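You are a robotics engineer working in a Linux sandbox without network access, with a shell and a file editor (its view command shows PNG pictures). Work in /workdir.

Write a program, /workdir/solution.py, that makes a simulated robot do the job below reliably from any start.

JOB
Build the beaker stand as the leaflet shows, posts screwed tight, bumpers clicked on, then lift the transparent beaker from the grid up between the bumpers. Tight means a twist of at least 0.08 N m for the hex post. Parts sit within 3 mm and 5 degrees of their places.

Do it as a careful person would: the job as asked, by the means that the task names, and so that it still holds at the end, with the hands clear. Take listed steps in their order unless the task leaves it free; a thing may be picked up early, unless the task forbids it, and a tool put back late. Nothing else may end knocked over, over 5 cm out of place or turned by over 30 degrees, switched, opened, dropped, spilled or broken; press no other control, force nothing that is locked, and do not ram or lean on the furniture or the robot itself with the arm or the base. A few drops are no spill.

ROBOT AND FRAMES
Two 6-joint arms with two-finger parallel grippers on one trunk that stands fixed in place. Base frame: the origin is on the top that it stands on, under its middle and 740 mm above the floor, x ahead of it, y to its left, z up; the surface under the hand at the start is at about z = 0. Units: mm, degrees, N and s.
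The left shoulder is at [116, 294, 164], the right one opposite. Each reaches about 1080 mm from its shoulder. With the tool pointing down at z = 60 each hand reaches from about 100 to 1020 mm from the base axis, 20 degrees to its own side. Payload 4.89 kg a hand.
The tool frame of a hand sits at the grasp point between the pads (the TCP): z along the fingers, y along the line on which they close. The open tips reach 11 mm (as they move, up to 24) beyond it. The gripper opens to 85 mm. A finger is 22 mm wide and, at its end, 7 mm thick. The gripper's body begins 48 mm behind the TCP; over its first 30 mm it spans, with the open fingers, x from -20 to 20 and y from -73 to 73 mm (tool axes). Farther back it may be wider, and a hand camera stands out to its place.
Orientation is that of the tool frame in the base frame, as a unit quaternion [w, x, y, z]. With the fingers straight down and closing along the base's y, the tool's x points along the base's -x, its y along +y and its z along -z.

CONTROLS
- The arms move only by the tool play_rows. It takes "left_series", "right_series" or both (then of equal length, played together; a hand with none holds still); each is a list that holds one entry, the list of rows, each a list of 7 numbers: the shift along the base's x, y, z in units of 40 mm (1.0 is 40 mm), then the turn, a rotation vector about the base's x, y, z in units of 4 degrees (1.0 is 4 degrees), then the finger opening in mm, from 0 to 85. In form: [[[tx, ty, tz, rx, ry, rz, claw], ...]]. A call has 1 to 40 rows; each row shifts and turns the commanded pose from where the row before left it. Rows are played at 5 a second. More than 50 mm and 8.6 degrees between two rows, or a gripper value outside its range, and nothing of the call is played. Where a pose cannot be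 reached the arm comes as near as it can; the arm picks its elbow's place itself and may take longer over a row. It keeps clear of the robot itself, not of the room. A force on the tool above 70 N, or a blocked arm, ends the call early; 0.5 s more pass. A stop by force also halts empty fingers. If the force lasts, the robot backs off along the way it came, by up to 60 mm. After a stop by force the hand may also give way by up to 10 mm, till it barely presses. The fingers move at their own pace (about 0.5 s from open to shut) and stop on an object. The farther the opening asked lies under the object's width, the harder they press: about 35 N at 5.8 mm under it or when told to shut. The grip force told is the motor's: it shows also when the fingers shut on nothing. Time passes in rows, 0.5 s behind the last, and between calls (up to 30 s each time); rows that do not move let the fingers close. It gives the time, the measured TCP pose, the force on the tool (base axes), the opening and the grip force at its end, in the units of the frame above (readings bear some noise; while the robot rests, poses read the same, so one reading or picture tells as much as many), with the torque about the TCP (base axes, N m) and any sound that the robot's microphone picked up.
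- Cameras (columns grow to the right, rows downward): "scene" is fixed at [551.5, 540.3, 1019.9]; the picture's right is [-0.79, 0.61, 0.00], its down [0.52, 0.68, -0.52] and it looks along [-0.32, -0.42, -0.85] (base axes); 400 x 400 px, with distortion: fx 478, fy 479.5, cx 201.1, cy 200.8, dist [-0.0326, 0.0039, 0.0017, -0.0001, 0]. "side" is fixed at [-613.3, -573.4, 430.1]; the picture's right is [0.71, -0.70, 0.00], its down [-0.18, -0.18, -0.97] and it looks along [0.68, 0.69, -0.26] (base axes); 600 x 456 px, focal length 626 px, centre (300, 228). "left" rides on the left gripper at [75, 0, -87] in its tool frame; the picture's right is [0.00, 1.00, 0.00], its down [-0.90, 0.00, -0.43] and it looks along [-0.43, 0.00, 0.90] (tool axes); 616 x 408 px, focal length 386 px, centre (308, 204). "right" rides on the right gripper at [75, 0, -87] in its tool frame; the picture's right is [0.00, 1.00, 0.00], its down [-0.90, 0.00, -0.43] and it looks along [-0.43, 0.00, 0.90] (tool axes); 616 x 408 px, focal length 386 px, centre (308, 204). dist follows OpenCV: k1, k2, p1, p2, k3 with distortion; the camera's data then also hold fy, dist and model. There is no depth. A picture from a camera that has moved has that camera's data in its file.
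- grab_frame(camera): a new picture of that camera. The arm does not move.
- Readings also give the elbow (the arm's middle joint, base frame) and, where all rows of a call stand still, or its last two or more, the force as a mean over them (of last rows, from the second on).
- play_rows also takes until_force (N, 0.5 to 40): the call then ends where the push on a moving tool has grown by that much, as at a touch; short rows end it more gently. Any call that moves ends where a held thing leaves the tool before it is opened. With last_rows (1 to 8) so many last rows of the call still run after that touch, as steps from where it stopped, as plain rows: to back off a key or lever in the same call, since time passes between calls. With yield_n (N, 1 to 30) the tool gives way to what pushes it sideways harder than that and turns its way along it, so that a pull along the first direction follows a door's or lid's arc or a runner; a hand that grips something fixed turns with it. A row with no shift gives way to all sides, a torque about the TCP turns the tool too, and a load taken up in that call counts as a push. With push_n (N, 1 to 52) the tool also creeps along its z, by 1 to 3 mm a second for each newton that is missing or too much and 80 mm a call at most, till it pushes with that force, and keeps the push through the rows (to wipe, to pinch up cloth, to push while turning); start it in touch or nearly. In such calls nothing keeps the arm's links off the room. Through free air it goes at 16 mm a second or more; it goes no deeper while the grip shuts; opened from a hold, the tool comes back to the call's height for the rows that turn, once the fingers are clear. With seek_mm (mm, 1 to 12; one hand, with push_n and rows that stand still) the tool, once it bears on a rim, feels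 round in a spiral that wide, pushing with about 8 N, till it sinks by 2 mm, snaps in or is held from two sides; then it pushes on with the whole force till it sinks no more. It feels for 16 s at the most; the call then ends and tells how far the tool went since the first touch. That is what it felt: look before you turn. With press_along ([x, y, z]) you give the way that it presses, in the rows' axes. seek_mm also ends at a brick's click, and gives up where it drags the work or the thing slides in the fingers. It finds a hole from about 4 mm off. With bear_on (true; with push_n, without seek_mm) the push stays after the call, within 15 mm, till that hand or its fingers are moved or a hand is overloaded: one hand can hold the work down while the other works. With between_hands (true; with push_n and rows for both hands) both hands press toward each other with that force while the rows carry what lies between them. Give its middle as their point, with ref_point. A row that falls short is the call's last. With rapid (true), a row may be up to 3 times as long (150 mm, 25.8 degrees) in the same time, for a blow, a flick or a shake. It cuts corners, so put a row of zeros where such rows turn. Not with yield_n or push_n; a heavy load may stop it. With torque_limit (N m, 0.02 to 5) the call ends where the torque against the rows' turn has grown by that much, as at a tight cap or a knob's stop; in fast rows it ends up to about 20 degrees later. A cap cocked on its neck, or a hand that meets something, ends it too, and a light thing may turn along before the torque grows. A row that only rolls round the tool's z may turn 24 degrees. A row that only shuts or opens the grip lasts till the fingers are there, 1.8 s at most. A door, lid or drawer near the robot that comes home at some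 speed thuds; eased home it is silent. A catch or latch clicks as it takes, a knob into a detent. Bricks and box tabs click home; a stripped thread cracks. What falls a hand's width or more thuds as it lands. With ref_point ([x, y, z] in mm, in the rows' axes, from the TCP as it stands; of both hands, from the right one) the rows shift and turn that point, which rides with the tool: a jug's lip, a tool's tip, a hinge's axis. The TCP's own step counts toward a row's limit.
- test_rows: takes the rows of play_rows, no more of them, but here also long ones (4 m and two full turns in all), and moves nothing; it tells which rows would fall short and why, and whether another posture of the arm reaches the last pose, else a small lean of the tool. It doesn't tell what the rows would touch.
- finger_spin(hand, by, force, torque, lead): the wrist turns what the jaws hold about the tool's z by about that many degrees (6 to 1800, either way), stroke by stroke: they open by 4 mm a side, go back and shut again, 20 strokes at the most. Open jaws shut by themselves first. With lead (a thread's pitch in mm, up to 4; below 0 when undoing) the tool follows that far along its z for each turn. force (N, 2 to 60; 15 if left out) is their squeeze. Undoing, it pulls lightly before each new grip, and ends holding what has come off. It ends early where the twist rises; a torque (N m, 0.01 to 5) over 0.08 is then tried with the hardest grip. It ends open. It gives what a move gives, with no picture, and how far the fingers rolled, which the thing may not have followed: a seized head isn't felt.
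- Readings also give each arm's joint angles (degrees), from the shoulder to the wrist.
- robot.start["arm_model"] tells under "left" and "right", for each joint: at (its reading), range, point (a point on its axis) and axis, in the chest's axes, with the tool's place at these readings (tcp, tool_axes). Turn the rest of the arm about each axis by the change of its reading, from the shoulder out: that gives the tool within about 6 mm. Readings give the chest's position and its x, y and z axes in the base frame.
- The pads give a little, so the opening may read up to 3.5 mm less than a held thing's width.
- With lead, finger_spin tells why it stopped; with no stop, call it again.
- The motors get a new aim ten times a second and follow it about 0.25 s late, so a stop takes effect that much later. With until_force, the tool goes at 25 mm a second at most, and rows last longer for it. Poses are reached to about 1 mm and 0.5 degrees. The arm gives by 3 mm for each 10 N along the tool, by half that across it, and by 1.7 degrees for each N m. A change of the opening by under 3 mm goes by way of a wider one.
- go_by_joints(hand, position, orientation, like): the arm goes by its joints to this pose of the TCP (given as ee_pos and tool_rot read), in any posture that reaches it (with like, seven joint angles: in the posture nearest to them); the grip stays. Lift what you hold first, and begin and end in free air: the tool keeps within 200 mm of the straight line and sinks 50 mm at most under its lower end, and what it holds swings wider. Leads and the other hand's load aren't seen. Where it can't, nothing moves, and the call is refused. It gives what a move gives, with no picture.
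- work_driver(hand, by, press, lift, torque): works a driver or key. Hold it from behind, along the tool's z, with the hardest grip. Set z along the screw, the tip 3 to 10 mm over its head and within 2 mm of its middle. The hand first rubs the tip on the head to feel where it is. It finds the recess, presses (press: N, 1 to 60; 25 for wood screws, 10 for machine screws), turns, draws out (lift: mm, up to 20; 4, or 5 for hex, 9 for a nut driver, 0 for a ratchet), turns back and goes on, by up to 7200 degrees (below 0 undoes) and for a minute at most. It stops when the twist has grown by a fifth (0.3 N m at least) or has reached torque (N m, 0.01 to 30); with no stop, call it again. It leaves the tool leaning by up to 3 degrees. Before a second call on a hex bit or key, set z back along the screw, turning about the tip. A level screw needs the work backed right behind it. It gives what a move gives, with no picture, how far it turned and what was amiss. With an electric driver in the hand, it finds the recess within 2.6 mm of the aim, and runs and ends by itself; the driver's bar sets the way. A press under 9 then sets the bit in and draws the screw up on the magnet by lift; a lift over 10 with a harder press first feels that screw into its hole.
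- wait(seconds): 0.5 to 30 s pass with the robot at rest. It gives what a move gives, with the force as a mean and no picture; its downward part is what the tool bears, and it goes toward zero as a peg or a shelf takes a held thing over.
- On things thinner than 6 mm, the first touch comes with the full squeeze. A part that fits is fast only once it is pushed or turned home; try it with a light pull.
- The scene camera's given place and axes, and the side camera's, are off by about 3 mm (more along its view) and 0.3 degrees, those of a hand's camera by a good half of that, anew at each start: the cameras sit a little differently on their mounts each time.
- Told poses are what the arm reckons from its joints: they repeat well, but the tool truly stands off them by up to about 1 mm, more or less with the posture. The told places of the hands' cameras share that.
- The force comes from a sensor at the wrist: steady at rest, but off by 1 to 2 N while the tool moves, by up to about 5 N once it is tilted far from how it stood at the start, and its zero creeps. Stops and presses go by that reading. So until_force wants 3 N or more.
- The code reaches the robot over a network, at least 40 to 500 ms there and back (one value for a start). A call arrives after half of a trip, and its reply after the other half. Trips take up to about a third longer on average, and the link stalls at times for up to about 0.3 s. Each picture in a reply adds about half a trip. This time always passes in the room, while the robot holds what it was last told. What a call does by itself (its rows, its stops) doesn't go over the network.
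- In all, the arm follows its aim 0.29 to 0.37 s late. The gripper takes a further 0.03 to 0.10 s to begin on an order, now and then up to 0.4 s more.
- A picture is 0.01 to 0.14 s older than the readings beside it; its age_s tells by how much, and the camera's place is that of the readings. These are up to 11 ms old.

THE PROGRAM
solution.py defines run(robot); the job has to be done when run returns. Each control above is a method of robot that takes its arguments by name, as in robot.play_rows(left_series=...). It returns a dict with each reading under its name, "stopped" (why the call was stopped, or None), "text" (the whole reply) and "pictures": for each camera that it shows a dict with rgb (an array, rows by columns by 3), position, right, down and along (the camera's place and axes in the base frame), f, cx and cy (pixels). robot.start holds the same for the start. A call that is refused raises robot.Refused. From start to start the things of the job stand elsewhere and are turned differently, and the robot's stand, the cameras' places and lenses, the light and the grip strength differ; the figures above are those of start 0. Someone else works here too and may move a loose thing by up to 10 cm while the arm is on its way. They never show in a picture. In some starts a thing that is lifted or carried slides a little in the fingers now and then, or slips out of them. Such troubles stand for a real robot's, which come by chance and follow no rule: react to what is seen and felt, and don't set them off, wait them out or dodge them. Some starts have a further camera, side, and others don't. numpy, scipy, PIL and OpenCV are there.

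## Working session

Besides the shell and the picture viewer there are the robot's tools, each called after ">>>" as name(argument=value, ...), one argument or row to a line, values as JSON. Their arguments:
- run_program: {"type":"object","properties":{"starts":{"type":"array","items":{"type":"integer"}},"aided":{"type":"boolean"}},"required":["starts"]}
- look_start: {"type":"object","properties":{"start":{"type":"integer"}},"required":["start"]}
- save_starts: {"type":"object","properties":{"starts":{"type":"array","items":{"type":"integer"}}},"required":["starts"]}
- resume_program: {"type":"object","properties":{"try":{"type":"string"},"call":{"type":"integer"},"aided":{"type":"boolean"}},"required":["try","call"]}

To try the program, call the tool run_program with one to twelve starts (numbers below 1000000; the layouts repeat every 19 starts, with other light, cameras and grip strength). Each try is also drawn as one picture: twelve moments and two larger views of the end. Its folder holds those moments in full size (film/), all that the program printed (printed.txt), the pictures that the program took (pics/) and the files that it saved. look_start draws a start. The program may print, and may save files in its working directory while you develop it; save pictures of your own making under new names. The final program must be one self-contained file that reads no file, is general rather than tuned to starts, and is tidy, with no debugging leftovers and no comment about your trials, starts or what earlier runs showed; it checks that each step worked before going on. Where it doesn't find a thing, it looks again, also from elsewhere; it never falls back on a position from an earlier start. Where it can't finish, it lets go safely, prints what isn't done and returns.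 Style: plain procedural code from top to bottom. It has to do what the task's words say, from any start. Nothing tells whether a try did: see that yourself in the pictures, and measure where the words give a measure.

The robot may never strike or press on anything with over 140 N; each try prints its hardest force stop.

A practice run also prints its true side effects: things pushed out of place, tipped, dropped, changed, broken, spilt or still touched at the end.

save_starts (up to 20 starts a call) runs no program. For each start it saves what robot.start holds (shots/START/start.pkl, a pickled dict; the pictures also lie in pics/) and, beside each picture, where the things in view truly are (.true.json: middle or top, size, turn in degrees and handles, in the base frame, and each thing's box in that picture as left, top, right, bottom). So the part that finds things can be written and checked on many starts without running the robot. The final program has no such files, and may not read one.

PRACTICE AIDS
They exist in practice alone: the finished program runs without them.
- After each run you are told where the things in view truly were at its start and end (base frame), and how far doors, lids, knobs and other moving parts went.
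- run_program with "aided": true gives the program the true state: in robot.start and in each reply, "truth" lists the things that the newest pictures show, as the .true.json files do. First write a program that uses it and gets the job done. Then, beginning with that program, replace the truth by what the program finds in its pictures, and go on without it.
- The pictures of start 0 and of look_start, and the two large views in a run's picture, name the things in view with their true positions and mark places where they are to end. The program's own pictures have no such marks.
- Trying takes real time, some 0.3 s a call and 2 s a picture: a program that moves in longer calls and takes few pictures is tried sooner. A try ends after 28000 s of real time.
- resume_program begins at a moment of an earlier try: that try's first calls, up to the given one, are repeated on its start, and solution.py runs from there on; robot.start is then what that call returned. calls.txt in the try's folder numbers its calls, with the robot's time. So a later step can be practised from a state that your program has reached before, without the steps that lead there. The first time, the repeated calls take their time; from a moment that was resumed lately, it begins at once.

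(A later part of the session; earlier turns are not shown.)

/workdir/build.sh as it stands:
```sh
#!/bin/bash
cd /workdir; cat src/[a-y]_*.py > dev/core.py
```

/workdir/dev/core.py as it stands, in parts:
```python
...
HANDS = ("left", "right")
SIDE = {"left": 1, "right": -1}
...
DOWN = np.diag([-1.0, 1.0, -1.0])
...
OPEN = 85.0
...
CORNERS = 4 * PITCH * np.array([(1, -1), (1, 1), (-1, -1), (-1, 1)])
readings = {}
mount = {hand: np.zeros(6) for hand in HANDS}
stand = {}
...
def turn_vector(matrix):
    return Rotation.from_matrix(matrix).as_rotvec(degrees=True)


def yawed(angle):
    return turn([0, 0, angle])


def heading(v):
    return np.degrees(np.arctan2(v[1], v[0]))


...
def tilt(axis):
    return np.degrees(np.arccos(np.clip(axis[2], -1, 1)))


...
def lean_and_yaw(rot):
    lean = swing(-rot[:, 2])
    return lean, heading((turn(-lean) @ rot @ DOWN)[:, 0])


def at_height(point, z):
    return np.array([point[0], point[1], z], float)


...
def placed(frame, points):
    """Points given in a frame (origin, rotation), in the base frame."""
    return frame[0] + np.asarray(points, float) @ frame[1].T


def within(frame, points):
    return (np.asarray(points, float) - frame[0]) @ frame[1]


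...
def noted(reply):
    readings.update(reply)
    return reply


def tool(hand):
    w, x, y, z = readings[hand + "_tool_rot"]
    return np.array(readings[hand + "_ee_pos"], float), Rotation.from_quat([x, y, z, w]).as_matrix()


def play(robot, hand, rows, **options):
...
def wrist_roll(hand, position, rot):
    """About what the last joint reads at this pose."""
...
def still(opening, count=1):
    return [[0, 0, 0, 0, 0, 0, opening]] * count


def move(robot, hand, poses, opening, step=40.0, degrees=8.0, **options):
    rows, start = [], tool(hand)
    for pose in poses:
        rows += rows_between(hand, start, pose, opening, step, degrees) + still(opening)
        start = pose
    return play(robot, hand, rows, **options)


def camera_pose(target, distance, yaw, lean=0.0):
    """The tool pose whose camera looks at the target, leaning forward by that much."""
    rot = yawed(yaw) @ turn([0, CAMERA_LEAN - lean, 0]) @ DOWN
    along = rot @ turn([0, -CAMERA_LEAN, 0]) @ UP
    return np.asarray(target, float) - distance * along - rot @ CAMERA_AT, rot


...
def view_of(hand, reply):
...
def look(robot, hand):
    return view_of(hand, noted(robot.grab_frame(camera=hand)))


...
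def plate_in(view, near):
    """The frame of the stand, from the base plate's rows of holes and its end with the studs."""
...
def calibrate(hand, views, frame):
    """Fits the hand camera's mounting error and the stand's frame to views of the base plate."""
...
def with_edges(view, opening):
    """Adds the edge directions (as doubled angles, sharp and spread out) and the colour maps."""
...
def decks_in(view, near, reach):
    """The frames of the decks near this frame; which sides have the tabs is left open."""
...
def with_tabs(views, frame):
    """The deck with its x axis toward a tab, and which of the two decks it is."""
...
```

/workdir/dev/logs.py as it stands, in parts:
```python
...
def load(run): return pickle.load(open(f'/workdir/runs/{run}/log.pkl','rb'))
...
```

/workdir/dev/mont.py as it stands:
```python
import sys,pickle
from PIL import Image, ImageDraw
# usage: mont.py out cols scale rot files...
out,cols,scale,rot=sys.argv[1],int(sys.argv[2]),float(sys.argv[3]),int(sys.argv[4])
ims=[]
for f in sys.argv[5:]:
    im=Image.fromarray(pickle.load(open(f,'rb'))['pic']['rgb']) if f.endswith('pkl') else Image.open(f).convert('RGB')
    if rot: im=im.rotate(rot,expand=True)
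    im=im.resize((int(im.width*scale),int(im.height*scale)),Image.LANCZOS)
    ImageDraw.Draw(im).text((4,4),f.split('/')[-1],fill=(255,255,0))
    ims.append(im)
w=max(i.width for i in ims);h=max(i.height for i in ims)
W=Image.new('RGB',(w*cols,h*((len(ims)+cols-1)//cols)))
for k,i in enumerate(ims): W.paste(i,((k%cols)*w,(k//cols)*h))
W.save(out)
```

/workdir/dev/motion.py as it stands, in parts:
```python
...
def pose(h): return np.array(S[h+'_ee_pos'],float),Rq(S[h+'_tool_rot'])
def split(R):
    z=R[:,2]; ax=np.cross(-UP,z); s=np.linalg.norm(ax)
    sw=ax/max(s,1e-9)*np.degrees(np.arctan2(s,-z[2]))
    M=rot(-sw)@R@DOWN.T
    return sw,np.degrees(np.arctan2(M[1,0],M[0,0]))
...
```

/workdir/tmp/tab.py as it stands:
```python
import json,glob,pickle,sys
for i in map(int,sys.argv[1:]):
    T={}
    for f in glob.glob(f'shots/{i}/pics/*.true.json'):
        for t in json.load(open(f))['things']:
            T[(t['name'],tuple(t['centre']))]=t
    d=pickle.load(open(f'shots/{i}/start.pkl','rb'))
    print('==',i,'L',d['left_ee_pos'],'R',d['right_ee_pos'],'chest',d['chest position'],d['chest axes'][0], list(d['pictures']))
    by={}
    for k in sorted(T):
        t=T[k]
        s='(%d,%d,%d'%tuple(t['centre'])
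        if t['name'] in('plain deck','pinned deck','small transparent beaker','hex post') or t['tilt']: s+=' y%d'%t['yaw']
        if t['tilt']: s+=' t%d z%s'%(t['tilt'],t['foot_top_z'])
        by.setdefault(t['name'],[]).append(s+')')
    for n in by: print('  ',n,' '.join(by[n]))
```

View /workdir/start0/pics/000_scene.png

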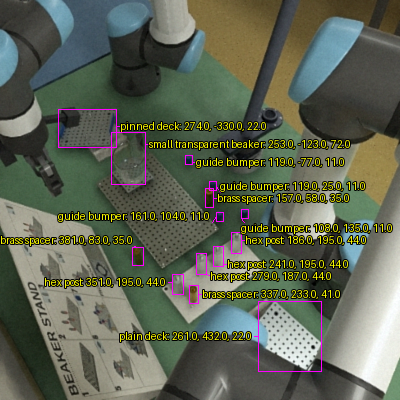

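View /workdir/start0/pics/000_side.png

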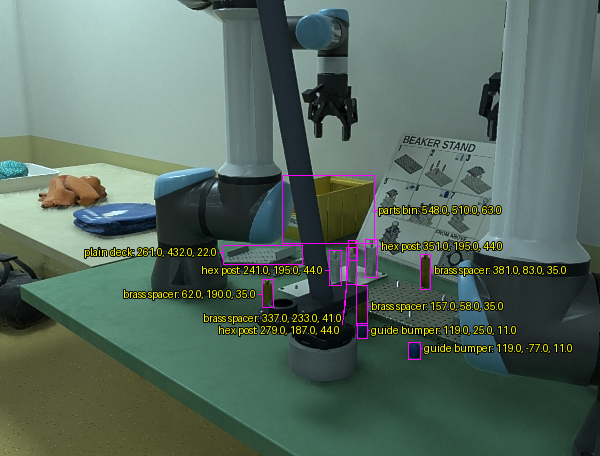

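```bash
cd /workdir && ls runs/002_start1 runs/003_start1 runs/004_start1 runs/005_start11 runs/006_start11 tmp pics; ls runs/003_start1/pics; python3 tmp/tab.py 2 3 4 5 6 7 8 9 10 11 12 13 14 15 16 17 18
```

```text
pics:

runs/002_start1:
pics

runs/003_start1:
calls.txt
film
film.png
leaf0.pkl
leaf1.pkl
leaf2.pkl
leaf3.pkl
leaf4.pkl
leaf5.pkl
leaf6.pkl
leaf7.pkl
leaf8.pkl
pics
printed.txt
solution.py

runs/004_start1:
base.pkl
base2.pkl
beaker.pkl
beaker2.pkl
beaker3.pkl
bump.pkl
calls.txt
deck.pkl
deck2.pkl
film
film.png
leaf0.pkl
leaf1.pkl
leaf2.pkl
leaf3.pkl
leaf4.pkl
leaf5.pkl
pdeck.pkl
pdeck2.pkl
pics
printed.txt
rack.pkl
rack2.pkl
solution.py

runs/005_start11:
a0.pkl
a1.pkl
b0.pkl
b1.pkl
c0.pkl
c1.pkl
calls.txt
d0.pkl
d1.pkl
film
film.png
pics
printed.txt
solution.py

runs/006_start11:
calls.txt
d0.pkl
d1.pkl
d2.pkl
film
film.png
pics
printed.txt
solution.py

tmp:
a.png
b.png
bundle.py
c.png
o1
o2
scenes0.png
scenes1.png
scenes2.png
scenes3.png
tab.py
000_left.json
000_left.png
000_right.json
000_right.png
000_scene.json
000_scene.png
000_side.json
000_side.png
003_right.json
003_right.png
006_right.json
006_right.png
008_right.json
008_right.png
010_right.json
010_right.png
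013_right.json
013_right.png
015_right.json
015_right.png
017_right.json
017_right.png
020_right.json
020_right.png
022_right.json
022_right.png
== 2 L [605.4, 269.9, 320.5] R [607.9, -257.6, 297.7] chest [-0.1, 0.1, 163.9] [1.0, -0.0002, 0.0] ['scene', 'right', 'left', 'side']
   brass spacer (113,93,35) (121,52,35) (140,-83,35) (430,23,35)
   guide bumper (131,-173,11) (167,49,11) (190,-87,11) (296,93,11)
   hex post (236,145,44 y-90) (310,182,44 y-88) (346,145,44 y-90) (391,131,44 y-77)
   pinned deck (392,-356,20 y-170 t8 z[0.0, 41.0])
   plain deck (285,377,23 y114 t9 z[0.0, 46.0])
   small transparent beaker (306,-175,72 y34)
   tape measure (638,-420,33 y-65 t1 z[0.0, 67.0])
== 3 L [500.2, 338.5, 354.8] R [528.0, -188.4, 347.7] chest [-0.0, -0.4, 164.1] [1.0, 0.0, 0.0] ['scene', 'right', 'left', 'side']
   brass spacer (423,-37,35) (428,-87,35) (437,319,35) (499,215,35)
   guide bumper (141,-113,11) (164,-72,11) (197,-158,11) (226,21,11)
   hex post (235,95,44 y-90) (296,82,44 y-103) (345,95,44 y-90) (385,96,44 y-82)
   leaflet (618,-81,133)
   pinned deck (345,-436,20 y-90 t9 z[0.0, 40.0])
   plain deck (271,282,25 y146)
   small transparent beaker (303,-223,72 y35)
== 4 L [586.6, 480.3, 341.8] R [543.5, -138.7, 338.3] chest [-0.1, -0.0, 163.9] [1.0, 0.0, 0.0] ['scene', 'right', 'left', 'side']
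   brass spacer (217,151,35) (501,21,35) (535,128,35) (541,378,35)
   guide bumper (176,167,11) (180,37,11) (236,31,11) (275,50,11)
   hex post (267,233,44 y-5) (340,245,44 y-90) (395,245,44 y-90) (450,245,44 y-90)
   parts bin (648,560,63)
   pinned deck (405,-289,20 y-96 t8 z[0.0, 40.0])
   plain deck (326,507,20 y-128 t7 z[0.0, 40.0])
   small transparent beaker (360,-69,72 y34)
== 5 L [605.7, 332.8, 300.3] R [540.8, -149.2, 297.6] chest [0.1, -0.1, 163.9] [1.0, -0.0002, 0.0] ['scene', 'right', 'left', 'side']
   brass spacer (61,99,35) (475,415,35) (507,-17,35) (538,162,35)
   guide bumper (124,53,11) (169,10,11) (228,35,11) (252,-28,11)
   hex post (286,195,44 y-90) (341,195,44 y-90) (396,195,44 y-90) (441,186,44 y-73)
   parts bin (648,510,63)
   pinned deck (351,-330,21 y-10 t9 z[0.0, 43.0])
   plain deck (347,414,25 y159)
   small transparent beaker (353,-123,72 y35)
== 6 L [540.4, 151.1, 283.7] R [589.4, -385.4, 271.4] chest [0.0, -0.1, 164.1] [1.0, -0.0002, 0.0] ['scene', 'right', 'left', 'side']
   brass spacer (301,56,35) (447,207,9 y2 t90 z[-4.0, 22.0]) (461,32,35) (481,-104,35)
   guide bumper (224,-171,11) (224,-8,11) (233,-119,11) (242,-57,11)
   hex post (286,95,44 y-90) (341,95,44 y-90) (396,95,44 y-90) (451,95,44 y-90)
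   pinned deck (417,-450,20 y-38 t9 z[0.0, 39.0])
   plain deck (242,275,18 y118 t7 z[0.0, 36.0])
   small transparent beaker (353,-223,72 y35)
   tape measure (688,-470,33 y-65 t1 z[0.0, 67.0])
== 7 L [573.6, 256.0, 287.0] R [526.5, -193.9, 352.4] chest [-0.2, 0.1, 164.0] [1.0, -0.0002, 0.0] ['scene', 'right', 'left', 'side']
   brass spacer (57,85,35) (275,-36,35) (497,35,35) (517,286,35)
   guide bumper (196,-145,11) (210,-95,11) (236,21,11) (239,62,11)
   hex post (286,145,44 y-90) (339,173,44 y-38) (409,176,44 y-119) (451,145,44 y-90)
   leaflet (667,15,133)
   pinned deck (334,-385,21 y169 t8 z[0.0, 41.0])
   plain deck (385,405,20 y78 t9 z[0.0, 39.0])
   small transparent beaker (353,-173,72 y35)
== 8 L [571.4, 219.6, 294.1] R [643.3, -223.9, 273.1] chest [-0.0, -0.0, 163.8] [1.0, -0.0002, 0.0] ['scene', 'right', 'left', 'side']
   brass spacer (173,-68,35) (191,-169,35) (467,36,35) (542,212,35)
   guide bumper (213,0,11) (232,-97,11) (266,87,11) (276,-41,11)
   hex post (286,145,44 y-90) (341,145,44 y-90) (396,145,44 y-90) (439,191,44 y-161)
   leaflet (614,-56,133)
   pinned deck (284,-364,21 y100 t10 z[0.0, 42.0])
   plain deck (264,352,20 y158 t9 z[0.0, 39.0])
   small transparent beaker (353,-173,72 y35)
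== 9 L [535.3, 168.5, 293.1] R [500.0, -253.7, 269.6] chest [-0.0, 0.0, 164.0] [1.0, -0.0002, 0.0] ['scene', 'right', 'left', 'side']
   brass spacer (58,-67,35) (404,-26,35) (411,96,35) (454,185,35)
   guide bumper (99,-220,11) (135,-110,11) (154,-185,11) (160,-43,11)
   hex post (186,45,44 y-90) (235,75,44 y107) (296,45,44 y-90) (366,89,44 y48)
   leaflet (550,-91,133)
   pinned deck (343,-453,20 y89 t9 z[0.0, 39.0])
   plain deck (199,212,24 y-17 t10 z[0.0, 47.0])
   small transparent beaker (253,-273,72 y35)
== 10 L [579.7, 352.7, 322.9] R [519.5, -212.5, 269.6] chest [0.0, 0.0, 163.8] [1.0, -0.0002, 0.0] ['scene', 'right', 'left', 'side']
   brass spacer (498,-61,35) (514,111,35) (515,313,35) (524,72,35)
   guide bumper (163,33,11) (201,-115,11) (259,43,11) (266,-225,11)
   hex post (286,145,44 y-90) (341,145,44 y-90) (396,145,44 y-90) (451,145,44 y-90)
   leaflet (679,-22,133)
   pinned deck (353,-362,24 y-73 t10 z[0.0, 48.0])
   plain deck (276,334,20 y85 t9 z[0.0, 40.0])
   small transparent beaker (361,-176,72 y34)
== 11 L [530.6, 183.8, 283.1] R [572.6, -241.4, 313.9] chest [0.2, -0.0, 164.0] [1.0, -0.0002, 0.0] ['scene', 'right', 'left', 'side']
   brass spacer (106,201,35) (479,50,35) (494,-13,35) (539,68,35)
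   guide bumper (190,26,11) (211,-84,11) (238,26,11) (254,-187,11)
   hex post (286,145,44 y-90) (341,145,44 y-90) (396,145,44 y-90) (451,145,44 y-90)
   leaflet (674,-71,133)
   pinned deck (435,-371,20 y-107 t9 z[0.0, 40.0])
   plain deck (404,338,25 y-64)
   small transparent beaker (353,-173,72 y35)
== 12 L [555.1, 325.3, 329.2] R [607.0, -160.9, 254.7] chest [-0.1, -0.1, 164.0] [1.0, -0.0002, 0.0] ['scene', 'right', 'left', 'side']
   brass spacer (248,43,35) (315,200,41) (511,222,35) (564,205,35)
   guide bumper (129,15,11) (173,-12,11) (211,-138,11) (276,2,11)
   hex post (286,145,44 y-90) (341,145,44 y-90) (396,145,44 y-90) (451,145,44 y-90)
   leaflet (652,-77,133)
   pinned deck (318,-404,19 y72 t8 z[0.0, 38.0])
   plain deck (287,350,22 y-22 t8 z[0.0, 44.0])
   small transparent beaker (353,-173,72 y35)
== 13 L [562.2, 335.7, 247.3] R [610.5, -108.6, 276.6] chest [-0.0, -0.1, 164.1] [1.0, -0.0002, 0.0] ['scene', 'right', 'left', 'side']
   brass spacer (73,46,35) (445,88,20 y31 t70 z[-3.0, 44.0]) (479,250,35) (574,181,35)
   guide bumper (180,9,11) (205,-57,11) (247,86,11) (260,-166,11)
   hex post (286,145,44 y-90) (341,145,44 y-90) (396,145,44 y-90) (476,193,44 y-88)
   leaflet (656,-94,133)
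   pinned deck (405,-385,21 y-5 t9 z[0.0, 41.0])
   plain deck (282,318,21 y-70 t8 z[0.0, 43.0])
   small transparent beaker (360,-170,72 y33)
== 14 L [660.4, 322.1, 257.0] R [539.5, -153.2, 285.8] chest [0.0, -0.0, 164.0] [1.0, 0.0, 0.0] ['scene', 'right', 'left', 'side']
   brass spacer (224,231,35) (363,186,41) (460,43,35) (522,67,35)
   guide bumper (187,-43,11) (197,-83,11) (206,-125,11) (262,16,11)
   hex post (285,145,44 y-90) (340,145,44 y-90) (395,145,44 y-90) (450,145,44 y-90)
   parts bin (648,460,63)
   pinned deck (342,-367,23 y5 t11 z[0.0, 46.0])
   plain deck (251,344,18 y-80 t7 z[0.0, 37.0])
   small transparent beaker (353,-173,72 y35)
== 15 L [537.6, 160.8, 351.9] R [567.6, -279.7, 265.5] chest [-0.0, 0.1, 164.2] [1.0, -0.0002, 0.0] ['scene', 'right', 'left', 'side']
   brass spacer (108,72,35) (165,180,35) (172,122,35) (220,104,35)
   guide bumper (189,-109,11) (211,-12,11) (213,-151,11) (266,-83,11)
   hex post (286,95,44 y-90) (341,95,44 y-90) (396,95,44 y-90) (451,95,44 y-90)
   leaflet (627,-63,133)
   pinned deck (388,-420,22 y92 t11 z[0.0, 45.0])
   plain deck (377,292,25 y158)
   small transparent beaker (353,-223,72 y35)
== 16 L [543.7, 139.0, 334.0] R [574.6, -348.3, 303.5] chest [0.1, 0.0, 164.1] [1.0, -0.0002, 0.0] ['scene', 'right', 'left', 'side']
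   brass spacer (119,183,35) (175,-80,35) (200,147,35) (495,98,35)
   guide bumper (203,-172,11) (230,-246,11) (245,-98,11) (269,-61,11)
   hex post (286,45,44 y-90) (341,45,44 y-90) (387,71,44 y-64) (451,45,44 y-90)
   leaflet (638,-197,133)
   pinned deck (420,-469,22 y79 t11 z[0.0, 45.0])
   plain deck (403,301,21 y-52 t7 z[0.0, 41.0])
   small transparent beaker (353,-273,72 y35)
== 17 L [526.1, 194.5, 292.7] R [515.3, -221.2, 352.9] chest [-0.1, 0.1, 164.0] [1.0, -0.0002, 0.0] ['scene', 'right', 'left', 'side']
   brass spacer (152,28,35) (193,249,35) (323,181,41) (478,-27,35)
   guide bumper (238,-26,11) (239,-175,11) (246,-74,11) (255,60,11)
   hex post (286,145,44 y-90) (341,145,44 y-90) (396,145,44 y-90) (451,145,44 y-90)
   leaflet (664,-37,133)
   pinned deck (353,-403,19 y-9 t7 z[0.0, 38.0])
   plain deck (390,405,20 y-139 t7 z[0.0, 41.0])
   small transparent beaker (356,-171,72 y37)
== 18 L [590.6, 166.6, 338.4] R [496.1, -261.5, 328.9] chest [0.1, -0.1, 163.9] [1.0, -0.0002, 0.0] ['scene', 'right', 'left', 'side']
   brass spacer (82,-88,35) (154,104,35) (160,-33,35) (190,107,35)
   guide bumper (186,-143,11) (217,-207,11) (257,-122,11) (273,2,11)
   hex post (286,95,44 y-90) (341,95,44 y-90) (396,95,44 y-90) (529,29,10 y79 t90 z[0.0, 19.0])
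   leaflet (641,72,133)
   pinned deck (399,-404,25 y-70)
   plain deck (410,284,25 y-104 t11 z[0.0, 50.0])
   small transparent beaker (359,-226,72 y37)
```

```bash
cd /workdir && python3 dev/mont.py tmp/a.png 3 0.8 0 runs/004_start1/leaf{0,1,2,3,4,5}.pkl && python3 dev/mont.py tmp/b.png 3 0.8 0 runs/004_start1/{base,base2,beaker,beaker2,beaker3,bump,deck,pdeck,rack2}.pkl
```

```text
(no output)
```

View /workdir/tmp/a.png

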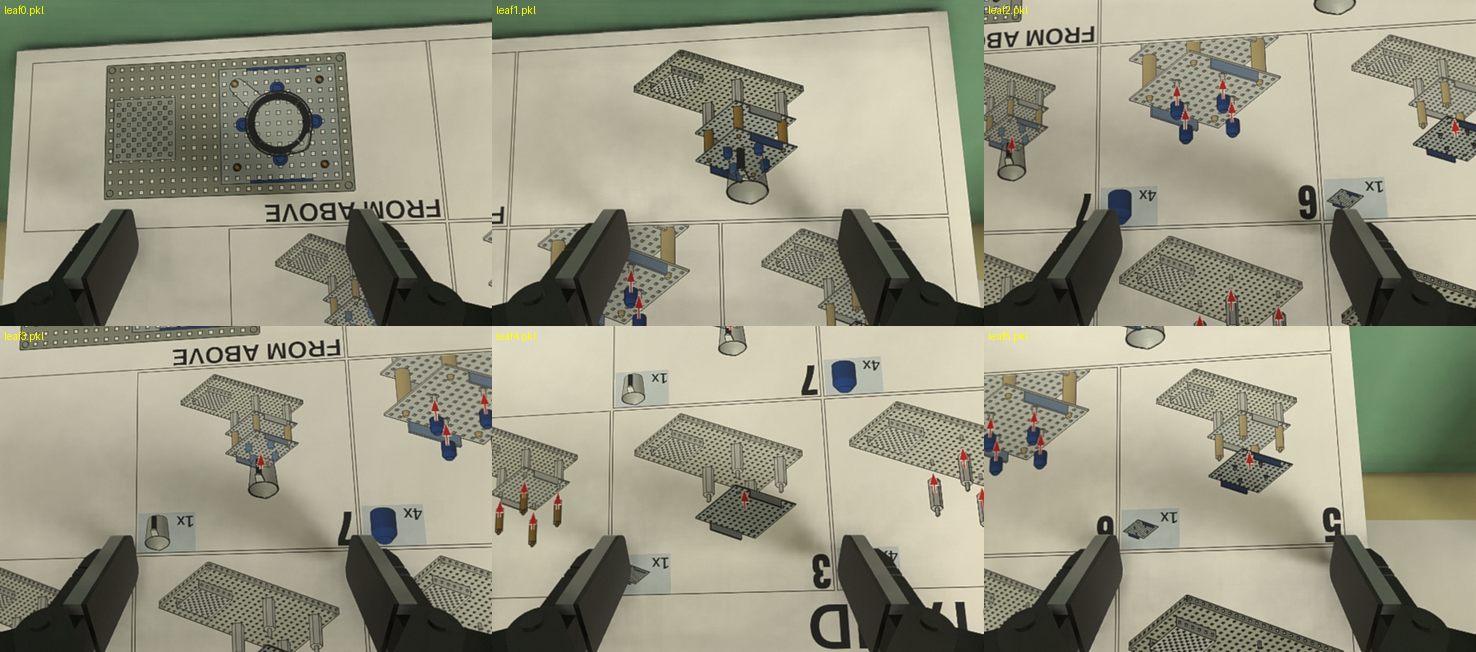

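View /workdir/tmp/b.png

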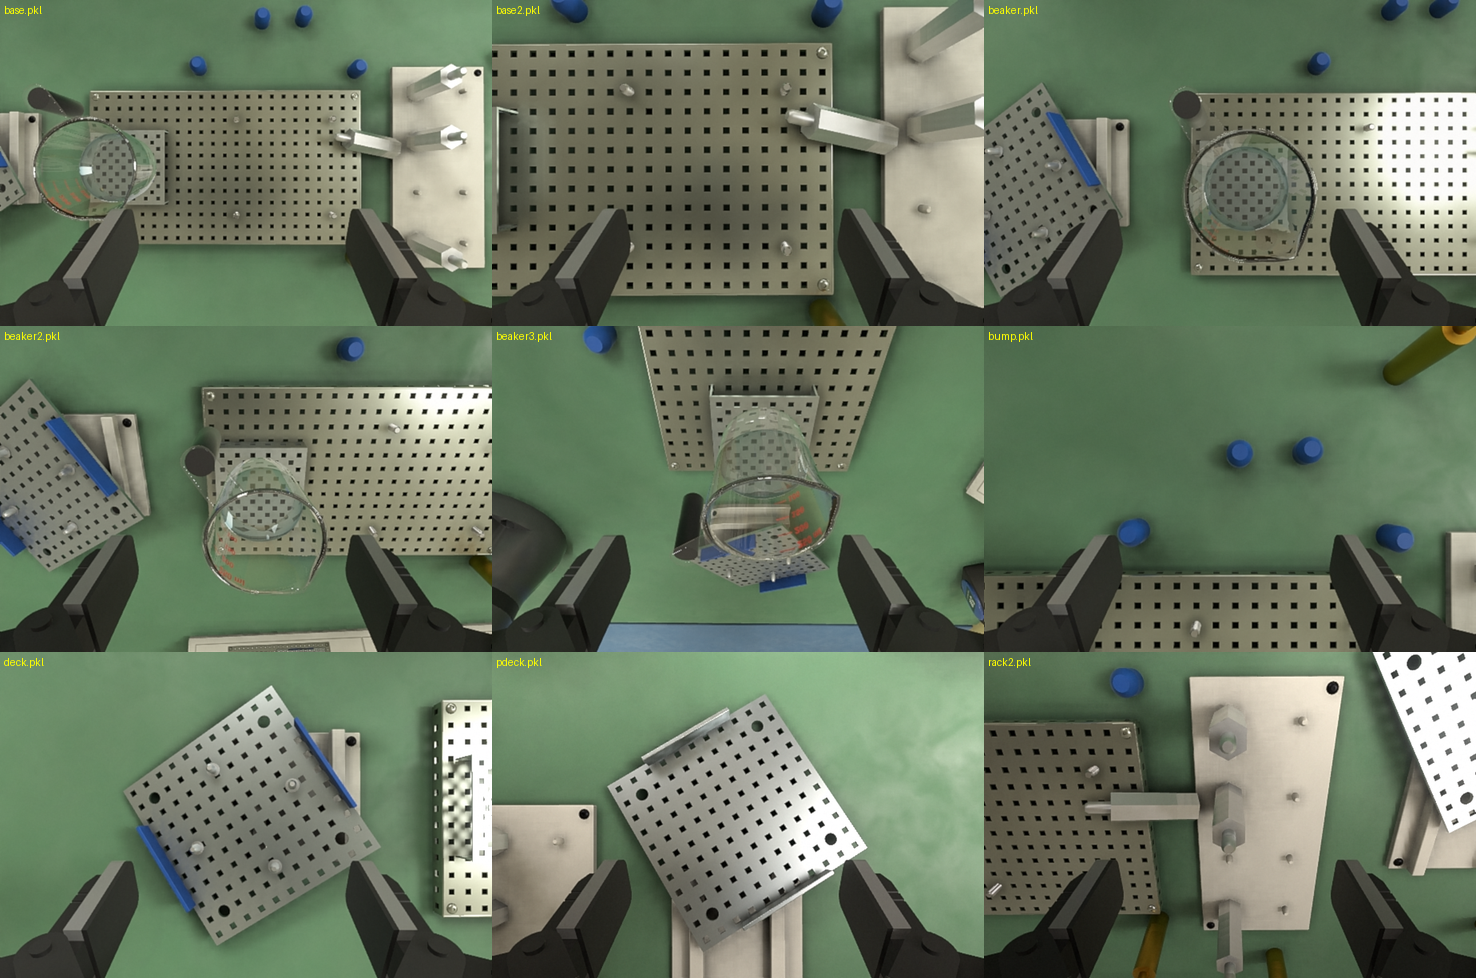

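```bash
cd /workdir && python3 - <<'E'
import json,glob
f=sorted(glob.glob('shots/11/pics/*.true.json'))[0]
for f in glob.glob('shots/11/pics/*scene.true.json'):
    for t in json.load(open(f))['things'][:20]: print(t)
E
cat > dev/xlib.py <<'E'

import pickle, time
np.set_printoptions(precision=2, suppress=True)
def show(tag,r,h):
    std=('clock','left_','right_','chest')
    extra=[l[:150] for l in r['text'].split('\n') if l and not l.startswith(std) and 'joints allow' not in l]
    p,R=tool(h); sw,y=lean_and_yaw(R)
    print(tag,'t',r['clock'],'p',p,'r',np.round([sw[0],sw[1],y],1),'F',r[h+'_force'],'T',r[h+'_ft_torque'],'o',r[h+'_opening'],extra)
def snap(robot,h,name):
    r=noted(robot.grab_frame(camera=h))
    pickle.dump({'pic':r['pictures'][h],'S':{k:v for k,v in readings.items() if k!='pictures'},'hand':h},open(name+'.pkl','wb'))
    return view_of(h,r)
def truth(name):
    return [(t['centre'],t['yaw'],t['tilt']) for t in readings.get('truth',[]) if t['name']==name]
def go(robot,hand,pose,z=None,g=OPEN):
    p=tool(hand)
    z=max(p[0][2],pose[0][2],z or 0)
    r=move(robot,hand,[(at_height(p[0],z),p[1]),(at_height(pose[0],z),pose[1]),pose],g)
    if r['stopped'] or 'out of reach' in r['text']: show('PROBLEM',r,hand)
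    return r
def down(robot,h,mm,g,force=4,step=1.0):
    n=int(np.ceil(mm/step))
    return play(robot,h,[[0,0,-mm/n/40,0,0,0,g]]*n,until_force=force)
def P(p,yaw=0): return np.array(p,float),yawed(yaw)@DOWN
E
cat > dev/x1.py <<'E'
def run(robot):
    noted(robot.start)
    park={h:(np.array([380.,SIDE[h]*600,380]),DOWN) for h in HANDS}
    for h in HANDS: go(robot,h,park[h])
    go(robot,'left',camera_pose([380,-40,0],420,0))
    f=plate_in(look(robot,'left'),[330,-40])
    for h in ('right','left'):
        if h=='right': go(robot,'left',park['left'])
        vs=[]
        for yaw,lean,d in [(0,0,260),(80,0,260),(-80,0,260),(-80,25,270),(0,25,270),(80,25,270)]:
            go(robot,h,camera_pose(placed(f,[0,-10,0]),d,yaw,lean))
            vs.append(look(robot,h))
        calibrate(h,vs,f)
        print(h,repr(mount[h]),repr(stand[h][0]),round(heading(stand[h][1][:,0]),2))
        if h=='right': go(robot,h,park[h])
    h='left'; S=stand[h]
    for k,c in enumerate(CORNERS):
        peg=placed(S,[-82.5+55*k,145,0])
        go(robot,h,P(at_height(peg,130)),150,45)
        go(robot,h,P(at_height(peg,60)),g=45)
        show('shut',play(robot,h,still(0,3)),h)
        t=placed(S,[*c,0])
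        go(robot,h,P(at_height(t,12.7+12+54+5)),175,0)
        show('down',down(robot,h,20,0),h)
        show('seek',play(robot,h,still(0,3),push_n=8,seek_mm=4),h)
        for i in range(5):
            r=noted(robot.finger_spin(hand=h,by=1260,force=15,torque=0.15,lead=1.25)); show('spin',r,h)
            if 'twist' in r['text']: break
        p=tool(h); move(robot,h,[(at_height(p[0],160),p[1])],35)
    go(robot,h,camera_pose(placed(S,[0,0,50]),300,0,15))
    snap(robot,h,'posts'); print(truth('hex post'))
E
./build.sh; cat dev/core.py dev/xlib.py dev/x1.py > solution.py
```

```text
{'name': 'brass spacer', 'centre': [494.0, -13.0, 35.0], 'size': [18.0, 18.0, 69.0], 'yaw': -84.0, 'tilt': 0, 'foot_top_z': [0.0, 69.0], 'box': [238, 177, 247, 194]}
{'name': 'brass spacer', 'centre': [539.0, 68.0, 35.0], 'size': [18.0, 18.0, 69.0], 'yaw': -77.0, 'tilt': 0, 'foot_top_z': [0.0, 69.0], 'box': [228, 145, 237, 163]}
{'name': 'brass spacer', 'centre': [106.0, 201.0, 35.0], 'size': [18.0, 18.0, 69.0], 'yaw': 1.0, 'tilt': 0, 'foot_top_z': [0.0, 69.0], 'box': [55, 222, 70, 238]}
{'name': 'brass spacer', 'centre': [479.0, 50.0, 35.0], 'size': [18.0, 18.0, 69.0], 'yaw': -131.0, 'tilt': 0, 'foot_top_z': [0.0, 69.0], 'box': [217, 164, 225, 182]}
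{'name': 'plain deck', 'centre': [404.0, 338.0, 25.0], 'size': [140.0, 140.0, 18.0], 'yaw': -64.0, 'tilt': 0, 'foot_top_z': [16.0, 34.0], 'box': [87, 95, 158, 153]}
{'name': 'pinned deck', 'centre': [435.0, -371.0, 20.0], 'size': [140.0, 140.0, 18.0], 'yaw': -107.0, 'tilt': 9, 'foot_top_z': [0.0, 40.0], 'box': [296, 271, 374, 354]}
{'name': 'small transparent beaker', 'centre': [353.0, -173.0, 72.0], 'size': [115.0, 76.0, 82.0], 'yaw': 35.0, 'tilt': 0, 'foot_top_z': [31.0, 113.0], 'handles': [[314.0, -200.0, 87.0]], 'box': [237, 232, 274, 293]}
{'name': 'hex post', 'centre': [286.0, 145.0, 44.0], 'size': [19.0, 22.0, 76.0], 'yaw': -90.0, 'tilt': 0, 'foot_top_z': [6.0, 82.0], 'box': [129, 187, 141, 206]}
{'name': 'hex post', 'centre': [341.0, 145.0, 44.0], 'size': [19.0, 22.0, 76.0], 'yaw': -90.0, 'tilt': 0, 'foot_top_z': [6.0, 82.0], 'box': [148, 173, 158, 192]}
{'name': 'hex post', 'centre': [396.0, 145.0, 44.0], 'size': [19.0, 22.0, 76.0], 'yaw': -90.0, 'tilt': 0, 'foot_top_z': [6.0, 82.0], 'box': [164, 158, 174, 178]}
{'name': 'hex post', 'centre': [451.0, 145.0, 44.0], 'size': [19.0, 22.0, 76.0], 'yaw': -90.0, 'tilt': 0, 'foot_top_z': [6.0, 82.0], 'box': [181, 145, 190, 164]}
{'name': 'guide bumper', 'centre': [190.0, 26.0, 11.0], 'size': [17.0, 17.0, 21.0], 'yaw': -79.0, 'tilt': 0, 'foot_top_z': [0.0, 21.0], 'box': [135, 256, 143, 265]}
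{'name': 'guide bumper', 'centre': [238.0, 26.0, 11.0], 'size': [17.0, 17.0, 21.0], 'yaw': -115.0, 'tilt': 0, 'foot_top_z': [0.0, 21.0], 'box': [151, 243, 159, 251]}
{'name': 'guide bumper', 'centre': [211.0, -84.0, 11.0], 'size': [17.0, 17.0, 21.0], 'yaw': 94.0, 'tilt': 0, 'foot_top_z': [0.0, 21.0], 'box': [175, 284, 182, 293]}
{'name': 'guide bumper', 'centre': [254.0, -187.0, 11.0], 'size': [17.0, 17.0, 21.0], 'yaw': -81.0, 'tilt': 0, 'foot_top_z': [0.0, 21.0], 'box': [219, 303, 227, 312]}
{'name': 'leaflet', 'centre': [674.0, -71.0, 133.0], 'size': [420.0, 193.0, 265.0], 'yaw': -92.0, 'tilt': 0, 'foot_top_z': [0.0, 265.0], 'box': [223, 29, 397, 243]}
```

>>> run_program(
  starts=[11],
  aided=true,
)

```text
start 11: the program ran to its end; ended at 500 s after 65 calls; force stops 0; side effects: none; picture: runs/008_start11/film.png
truly, at the start (base frame, mm): brass spacer middle [494.0, -13.0, 35.0], turned -84.0 degrees; brass spacer middle [539.0, 68.0, 35.0], turned -77.0 degrees; brass spacer middle [106.0, 201.0, 35.0], turned 1.0 degrees; brass spacer middle [479.0, 50.0, 35.0], turned -131.0 degrees; plain deck middle [404.0, 338.0, 25.0], turned -64.0 degrees; pinned deck middle [435.0, -371.0, 20.0], turned -107.0 degrees; small transparent beaker middle [353.0, -173.0, 72.0], turned 35.0 degrees; hex post middle [286.0, 145.0, 44.0], turned -90.0 degrees; hex post middle [341.0, 145.0, 44.0], turned -90.0 degrees; hex post middle [396.0, 145.0, 44.0], turned -90.0 degrees; hex post middle [451.0, 145.0, 44.0], turned -90.0 degrees; guide bumper middle [190.0, 26.0, 11.0], turned -79.0 degrees; guide bumper middle [238.0, 26.0, 11.0], turned -115.0 degrees; guide bumper middle [211.0, -84.0, 11.0], turned 94.0 degrees; guide bumper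 middle [254.0, -187.0, 11.0], turned -81.0 degrees; leaflet middle [674.0, -71.0, 133.0], turned -92.0 degrees
truly, at the end (base frame, mm): brass spacer middle [494.0, -13.0, 35.0], turned -84.0 degrees; brass spacer middle [539.0, 68.0, 35.0], turned -77.0 degrees; brass spacer middle [106.0, 201.0, 35.0], turned 1.0 degrees; brass spacer middle [479.0, 50.0, 35.0], turned -131.0 degrees; plain deck middle [404.0, 338.0, 25.0], turned -64.0 degrees; pinned deck middle [435.0, -371.0, 20.0], turned -107.0 degrees; small transparent beaker middle [353.0, -173.0, 72.0], turned 35.0 degrees; hex post middle [419.0, -51.0, 51.0], turned -90.0 degrees; hex post middle [419.0, 51.0, 51.0], turned -90.0 degrees; hex post middle [317.0, -51.0, 51.0], turned -91.0 degrees; hex post middle [317.0, 51.0, 51.0], turned -90.0 degrees; guide bumper middle [190.0, 26.0, 11.0], turned -79.0 degrees; guide bumper middle [238.0, 26.0, 11.0], turned -115.0 degrees; guide bumper middle [211.0, -84.0, 11.0], turned 94.0 degrees; guide bumper middle [254.0, -187.0, 11.0], turned -81.0 degrees; leaflet middle [674.0, -71.0, 133.0], turned -92.0 degrees
9 p [418.5  50.6  69.4] r [ 0.1 -0.3 -0. ] F [0.8, 0.2, 1.0] T [-0.02, 0.01, 0.02] o 18.9 ['the left tool went since the first touch: [-1.0, 1.9, -8.6]', 'stopped in row 3 (left hand): it sank and bears again, or is held from two sides; the commanded pose is now the measured one']
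spin t 281.5 p [419.4  50.8  66.8] r [ -0.5   0.7 180. ] F [-0.4, 0.0, -0.1] T [0.02, -0.03, 0.02] o 28.8 ['fingers rolled: 1080.0', 'strokes: 7']
spin t 301.8 p [419.3  50.7  66.8] r [-0.1  0.5 -0.6] F [-0.2, 0.0, -0.3] T [0.02, -0.03, 0.0] o 28.8 ['fingers rolled: 0.0', 'strokes: 2', 'stopped: the twist at the wrist rose to the torque asked for']
shut t 310.9 p [396.5 144.2  60.4] r [ 0.  -0.  -0.1] F [-0.1, 1.3, 0.5] T [0.0, -0.02, 0.02] o 19.2 []
down t 319.1 p [317.9 -51.1  70.3] r [-0.1  0.  -0.2] F [0.3, 0.4, 0.5] T [0.02, 0.01, 0.01] o 19.2 ["stopped in row 16 (left hand): the force on the tool changed by as much as was asked; the commanded pose now lies on the row's line, as far along as t"]
seek t 325.5 p [317.9 -51.1  70.3] r [-0.2  0.  -0.2] F [-0.4, 0.0, 0.9] T [-0.04, -0.02, 0.01] o 19.2 ['the left tool went since the first touch: [0.0, 0.1, 0.0]', 'stopped in row 3 (left hand): it sank and bears again, or is held from two sides; the commanded pose is now the measured one']
spin t 395.8 p [317.5 -51.3  67. ] r [   0.2   -0.3 -124.1] F [-0.2, 0.0, 0.0] T [0.0, -0.02, 0.01] o 29.1 ['fingers rolled: 1043.0', 'strokes: 8', 'stopped: the twist at the wrist rose to the torque asked for']
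shut t 407.3 p [450.5 144.1  60.1] r [ 0.3 -0.  -0.2] F [-0.1, 0.9, 0.3] T [-0.02, 0.01, 0.02] o 19.2 []
down t 415.2 p [317.4  50.6  70.2] r [ 0.  -0.   0.2] F [-0.4, 0.6, 0.3] T [0.06, 0.04, 0.02] o 19.2 ["stopped in row 16 (left hand): the force on the tool changed by as much as was asked; the commanded pose now lies on the row's line, as far along as t"]
seek t 421.5 p [317.4  50.7  70.2] r [-0.1 -0.1  0.2] F [-0.6, -0.2, 0.4] T [0.02, -0.04, 0.01] o 18.9 ['the left tool went since the first touch: [-0.1, 0.1, 0.0]', 'stopped in row 3 (left hand): it sank and bears again, or is held from two sides; the commanded pose is now the measured one']
spin t 491.7 p [318.   50.7  67.8] r [  -0.5    0.1 -122.3] F [-0.2, -0.4, 0.0] T [0.05, -0.02, 0.0] o 29.1 ['fingers rolled: 1034.0', 'strokes: 8', 'stopped: the twist at the wrist rose to the torque asked for']
[([419.0, -51.0, 51.0], -90.0, 0), ([419.0, 51.0, 51.0], -90.0, 0), ([317.0, -51.0, 51.0], -91.0, 0), ([317.0, 51.0, 51.0], -90.0, 0)]
```

```bash
cd /workdir && grep -E "^(left|right) " runs/008_start11/printed.txt; tail -3 runs/008_start11/calls.txt | cut -c1-200; grep -E "^(down|seek|spin)" runs/008_start11/printed.txt | head -6 | cut -c1-330
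```

```text
right array([ 0.55,  0.64,  4.72,  0.  , -0.02,  0.02]) array([367.26,   0.04,  13.4 ]) -0.0
left array([ 0.32, -0.18,  3.92, -0.03, -0.04, -0.  ]) array([368.16,  -0.94,  12.52]) -0.09
63 493.5 s play_rows
64 499.1 s play_rows
65 499.5 s grab_frame
down t 106.3 p [418.8 -51.8  78.1] r [ 0.1 -0.1  0.1] F [0.1, 1.1, -0.1] T [0.03, 0.01, 0.01] o 19.2 ["stopped in row 9 (left hand): the force on the tool changed by as much as was asked; the commanded pose now lies on the row's line, as far along as th"]
seek t 124.5 p [418.7 -51.   70.3] r [-0.2 -0.5 -0.6] F [10.1, 8.1, 1.4] T [-0.06, 0.07, 0.02] o 18.9 ['the left tool went since the first touch: [-0.2, 0.1, -0.1]']
spin t 196.0 p [419.4 -51.   66.2] r [  -0.1   -0.3 -122.5] F [0.0, -0.5, -0.5] T [0.08, 0.02, 0.02] o 29.1 ['fingers rolled: 1033.0', 'strokes: 8', 'stopped: the twist at the wrist rose to the torque asked for']
down t 214.0 p [419.5  48.7  78.5] r [-0.1  0.1 -0. ] F [-0.1, -0.2, 0.2] T [0.05, -0.01, 0.01] o 18.9 ["stopped in row 9 (left hand): the force on the tool changed by as much as was asked; the commanded pose now lies on the row's line, as far along as th"]
seek t 218.9 p [418.5  50.6  69.4] r [ 0.1 -0.3 -0. ] F [0.8, 0.2, 1.0] T [-0.02, 0.01, 0.02] o 18.9 ['the left tool went since the first touch: [-1.0, 1.9, -8.6]', 'stopped in row 3 (left hand): it sank and bears again, or is held from two sides; the commanded pose is now the measured one']
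spin t 281.5 p [419.4  50.8  66.8] r [ -0.5   0.7 180. ] F [-0.4, 0.0, -0.1] T [0.02, -0.03, 0.02] o 28.8 ['fingers rolled: 1080.0', 'strokes: 7']
```

```bash
cd /workdir && cat >> dev/xlib.py <<'E'
def cal11():
    mount['right']=np.array([ 0.55,  0.64,  4.72,  0.  , -0.02,  0.02]); stand['right']=(np.array([367.26,   0.04,  13.4 ]),yawed(0))
    mount['left']=np.array([ 0.32, -0.18,  3.92, -0.03, -0.04, -0.  ]); stand['left']=(np.array([368.16,  -0.94,  12.52]),yawed(-0.09))
E
cat > dev/x2.py <<'E'
def deck_step(robot,h,near,top,tag,yawpref):
    S=stand[h]
    vs=[]
    for yaw,lean in ((0,0),(0,25)):
        go(robot,h,camera_pose([*near,18],300,yaw,lean),280)
        vs.append(with_edges(snap(robot,h,tag+'a%d'%lean),85))
    D=[with_tabs(vs,f) for v in vs for f in decks_in(v,(np.array([*near,18.]),np.eye(3)),130)]
    for d in D: print(d['kind'],d['score'],d['frame'][0],heading(d['frame'][1][:,0]),tilt(d['frame'][1][:,2]))
    F=D[0]['frame']
    cands=[]
    for side in (0,180):
        G=F[1]@yawed(side)
        for flip in (90,-90):
            R=G@yawed(flip)@DOWN
            cands.append((abs(lean_and_yaw(R)[1]-yawpref),(F[0]+G@[68.35,0,26],R),G))
    _,grasp,G=min(cands,key=lambda c:c[0])
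    go(robot,h,(grasp[0]-60*grasp[1][:,2],grasp[1]),None,20)
    snap(robot,h,tag+'b')
    show('at',move(robot,h,[grasp],20,step=4,until_force=6),h)
    show('shut',play(robot,h,still(0,3)),h)
    T=tool(h); held=(within(T,F[0]),T[1].T@G); print('held',held[0],turn_vector(held[1]))
    snap(robot,h,tag+'c')
    show('lift',move(robot,h,[(T[0]+[0,0,40],T[1]),(at_height(T[0],top+110),T[1])],0,step=15),h)
    v=snap(robot,h,tag+'d'); T=tool(h)
    for f in decks_in(v,(placed(T,held[0]),T[1]@held[1]),100):
        k=min(range(4),key=lambda k:np.linalg.norm(turn_vector(f[1]@yawed(90*k)@(T[1]@held[1]).T)))
        held=(within(T,f[0]),T[1].T@f[1]@yawed(90*k)); print('seen',held[0],turn_vector(held[1]))
    goal=min(((placed(S,[0,0,top]),S[1]@yawed(a)) for a in (0,180)),key=lambda g:abs(wrist_roll(h,g[0],g[1]@held[1].T)))
    R=goal[1]@held[1].T; p=goal[0]-R@held[0]
    show('over',go(robot,h,(p+[0,0,30],R),None,0),h)
    v=snap(robot,h,tag+'e'); T=tool(h)
    for f in decks_in(v,(placed(T,held[0]),T[1]@held[1]),100):
        k=min(range(4),key=lambda k:np.linalg.norm(turn_vector(f[1]@yawed(90*k)@(T[1]@held[1]).T)))
        held=(within(T,f[0]),T[1].T@f[1]@yawed(90*k)); print('seen',held[0],turn_vector(held[1]))
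    R=goal[1]@held[1].T; p=goal[0]-R@held[0]
    show('near',move(robot,h,[(p+[0,0,22],R)],0),h); print('goal',p)
    show('down',down(robot,h,26,0,4),h)
    snap(robot,h,tag+'f')
    show('wait',noted(robot.wait(seconds=0.5)),h)
    show('open',play(robot,h,still(20,2)),h)
    T=tool(h); move(robot,h,[(T[0]+[0,0,80],T[1])],20)
    go(robot,h,camera_pose(placed(S,[0,0,top]),280,0,0))
    v=snap(robot,h,tag+'g')
    for f in decks_in(v,goal,100): print('final',f[0],heading(f[1][:,0]),tilt(f[1][:,2]))
    print(truth('plain deck'),truth('pinned deck'))
def run(robot):
    noted(robot.start); readings['arm_model']=ARM; cal11()
    noted(robot.wait(seconds=0.5))
    deck_step(robot,'left',(404,338),63,'p',0)
E
python3 - <<'E'
import pickle
d=pickle.load(open('/workdir/shots/11/start.pkl','rb'))
print(d['arm_model'])
open('/workdir/dev/xlib.py','a').write('ARM=%r\n'%(d['arm_model'],))
E
cat dev/core.py dev/xlib.py dev/x2.py > solution.py
```

```text
{'left': {'at': [11.89, 2.96, 0.0, 96.37, 99.44, 89.99, 11.94], 'range': [[-170.0, 170.0], [-95.0, 112.0], [0.0, 0.0], [2.0, 164.0], [-66.0, 273.0], [-170.0, 170.0], [-175.0, 175.0]], 'point': [[60.0, 420.0, 0.0], [31.6, 285.0, 0.0], [31.6, 285.0, 0.0], [80.0, 408.6, 424.5], [458.5, 328.9, 360.9], [432.4, 204.7, 360.9], [530.4, 184.0, 261.2]], 'axis': [[0.0, 0.0, -1.0], [0.206, 0.9785, 0.0], [0.0, 0.0, 0.0], [0.206, 0.9785, 0.0], [-0.206, -0.9785, 0.0], [0.9785, -0.206, 0.0021], [-0.002, 0.0005, 1.0]], 'slides': [False, False, False, False, False, False, False], 'tcp': [530.7, 183.9, 119.1], 'tool_axes': [[-1.0, -0.0009, -0.002], [-0.0009, 1.0, -0.0005], [0.002, -0.0005, -1.0]]}, 'right': {'at': [4.93, 4.75, 0.0, 89.86, 94.64, 90.0, 4.96], 'range': [[-170.0, 170.0], [-95.0, 112.0], [0.0, 0.0], [2.0, 164.0], [-66.0, 273.0], [-170.0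, 170.0], [-175.0, 175.0]], 'point': [[60.0, -420.0, 0.0], [48.1, -282.5, 0.0], [48.1, -282.5, 0.0], [94.5, -410.0, 423.6], [483.7, -376.4, 392.1], [472.8, -249.9, 392.1], [572.5, -241.3, 292.1]], 'axis': [[0.0, 0.0, 1.0], [-0.086, 0.9963, 0.0], [0.0, 0.0, 0.0], [-0.086, 0.9963, 0.0], [0.086, -0.9963, 0.0], [-0.9963, -0.086, -0.0004], [0.0004, 0.0001, -1.0]], 'slides': [False, False, False, False, False, False, False], 'tcp': [572.6, -241.2, 150.1], 'tool_axes': [[-1.0, 0.0004, -0.0004], [0.0004, 1.0, 0.0001], [0.0004, 0.0001, -1.0]]}}
```

>>> resume_program(
  try="008_start11",
  call=65,
  aided=true,
)

```text
start 11: the program crashed; ended at 525 s after 12 calls; force stops 0; side effects: bs brace is still touched; picture: runs/009_start11/film.png
truly, at the start (base frame, mm): brass spacer middle [494.0, -13.0, 35.0], turned -84.0 degrees; brass spacer middle [539.0, 68.0, 35.0], turned -77.0 degrees; brass spacer middle [106.0, 201.0, 35.0], turned 1.0 degrees; brass spacer middle [479.0, 50.0, 35.0], turned -131.0 degrees; plain deck middle [404.0, 338.0, 25.0], turned -64.0 degrees; pinned deck middle [435.0, -371.0, 20.0], turned -107.0 degrees; small transparent beaker middle [353.0, -173.0, 72.0], turned 35.0 degrees; hex post middle [286.0, 145.0, 44.0], turned -90.0 degrees; hex post middle [341.0, 145.0, 44.0], turned -90.0 degrees; hex post middle [396.0, 145.0, 44.0], turned -90.0 degrees; hex post middle [451.0, 145.0, 44.0], turned -90.0 degrees; guide bumper middle [190.0, 26.0, 11.0], turned -79.0 degrees; guide bumper middle [238.0, 26.0, 11.0], turned -115.0 degrees; guide bumper middle [211.0, -84.0, 11.0], turned 94.0 degrees; guide bumper middle [254.0, -187.0, 11.0], turned -81.0 degrees; leaflet middle [674.0, -71.0, 133.0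], turned -92.0 degrees
truly, at the end (base frame, mm): brass spacer middle [494.0, -13.0, 35.0], turned -84.0 degrees; brass spacer middle [539.0, 68.0, 35.0], turned -77.0 degrees; brass spacer middle [106.0, 201.0, 35.0], turned 1.0 degrees; brass spacer middle [479.0, 50.0, 35.0], turned -131.0 degrees; plain deck middle [404.0, 338.0, 152.0], turned -64.0 degrees; pinned deck middle [435.0, -371.0, 20.0], turned -107.0 degrees; small transparent beaker middle [353.0, -173.0, 72.0], turned 35.0 degrees; hex post middle [419.0, -51.0, 51.0], turned -90.0 degrees; hex post middle [419.0, 51.0, 51.0], turned -90.0 degrees; hex post middle [317.0, -51.0, 51.0], turned -91.0 degrees; hex post middle [317.0, 51.0, 51.0], turned -90.0 degrees; guide bumper middle [190.0, 26.0, 11.0], turned -79.0 degrees; guide bumper middle [238.0, 26.0, 11.0], turned -115.0 degrees; guide bumper middle [211.0, -84.0, 11.0], turned 94.0 degrees; guide bumper middle [254.0, -187.0, 11.0], turned -81.0 degrees; parts bin middle [648.0, 460.0, 63.0], turned -86.0 degrees
plain deck 0.013813525 [404.29 337.89  19.02] 25.540613709132256 0.200237641818874
plain deck 0.024032295 [404.01 337.87  18.67] -154.4747067956586 0.3097802713942179
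at t 519.1 p [466.8 368.   44.6] r [  0.   -0.  -64.3] F [-0.2, -0.2, 0.4] T [0.03, -0.01, 0.03] o 20.3 []
shut t 520.9 p [466.8 368.   44.6] r [  0.   -0.  -64.3] F [0.0, 0.0, 0.6] T [0.02, 0.0, 0.01] o 2.9 []
held [  0.02 -69.39  25.58] [126.97 127.4   -0.24]
lift t 524.7 p [466.4 367.6 173. ] r [  0.   -0.2 -64.3] F [-0.1, 0.0, -2.2] T [0.03, -0.1, 0.0] o 2.9 []
Traceback (most recent call last):
  File "solution.py", line 798, in run
    deck_step(robot,'left',(404,338),63,'p',0)
    ~~~~~~~~~^^^^^^^^^^^^^^^^^^^^^^^^^^^^^^^^^
  File "solution.py", line 774, in deck_step
    for f in decks_in(v,(placed(T,held[0]),T[1]@held[1]),100):
             ~~~~~~~~^^^^^^^^^^^^^^^^^^^^^^^^^^^^^^^^^^^^^^^^
  File "solution.py", line 663, in decks_in
    rated = [(edge_share([view], DECK_RIM, (placed(frame, lifted(middle * PITCH)), frame[1]))
              ~~~~~~~~~~^^^^^^^^^^^^^^^^^^^^^^^^^^^^^^^^^^^^^^^^^^^^^^^^^^^^^^^^^^^^^^^^^^^^^
  File "solution.py", line 651, in edge_share
    total = sum(edge_sums(view, edges, frame[0][None], frame[1][None], "soft") for view in views)[:, 0, :2]
            ~~~^^^^^^^^^^^^^^^^^^^^^^^^^^^^^^^^^^^^^^^^^^^^^^^^^^^^^^^^^^^^^^^^^^^^^^^^^^^^^^^^^^
  File "solution.py", line 651, in <genexpr>
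    total = sum(edge_sums(view, edges, frame[0][None], frame[1][None], "soft") for view in views)[:, 0, :2]
                ~~~~~~~~~^^^^^^^^^^^^^^^^^^^^^^^^^^^^^^^^^^^^^^^^^^^^^^^^^^^^^
  File "solution.py", line 444, in edge_sums
    seen = sample(view[layer], np.stack([x, y], axis=-1) * view["f"] + view["centre"])
                  ~~~~^^^^^^^
KeyError: 'soft'
```

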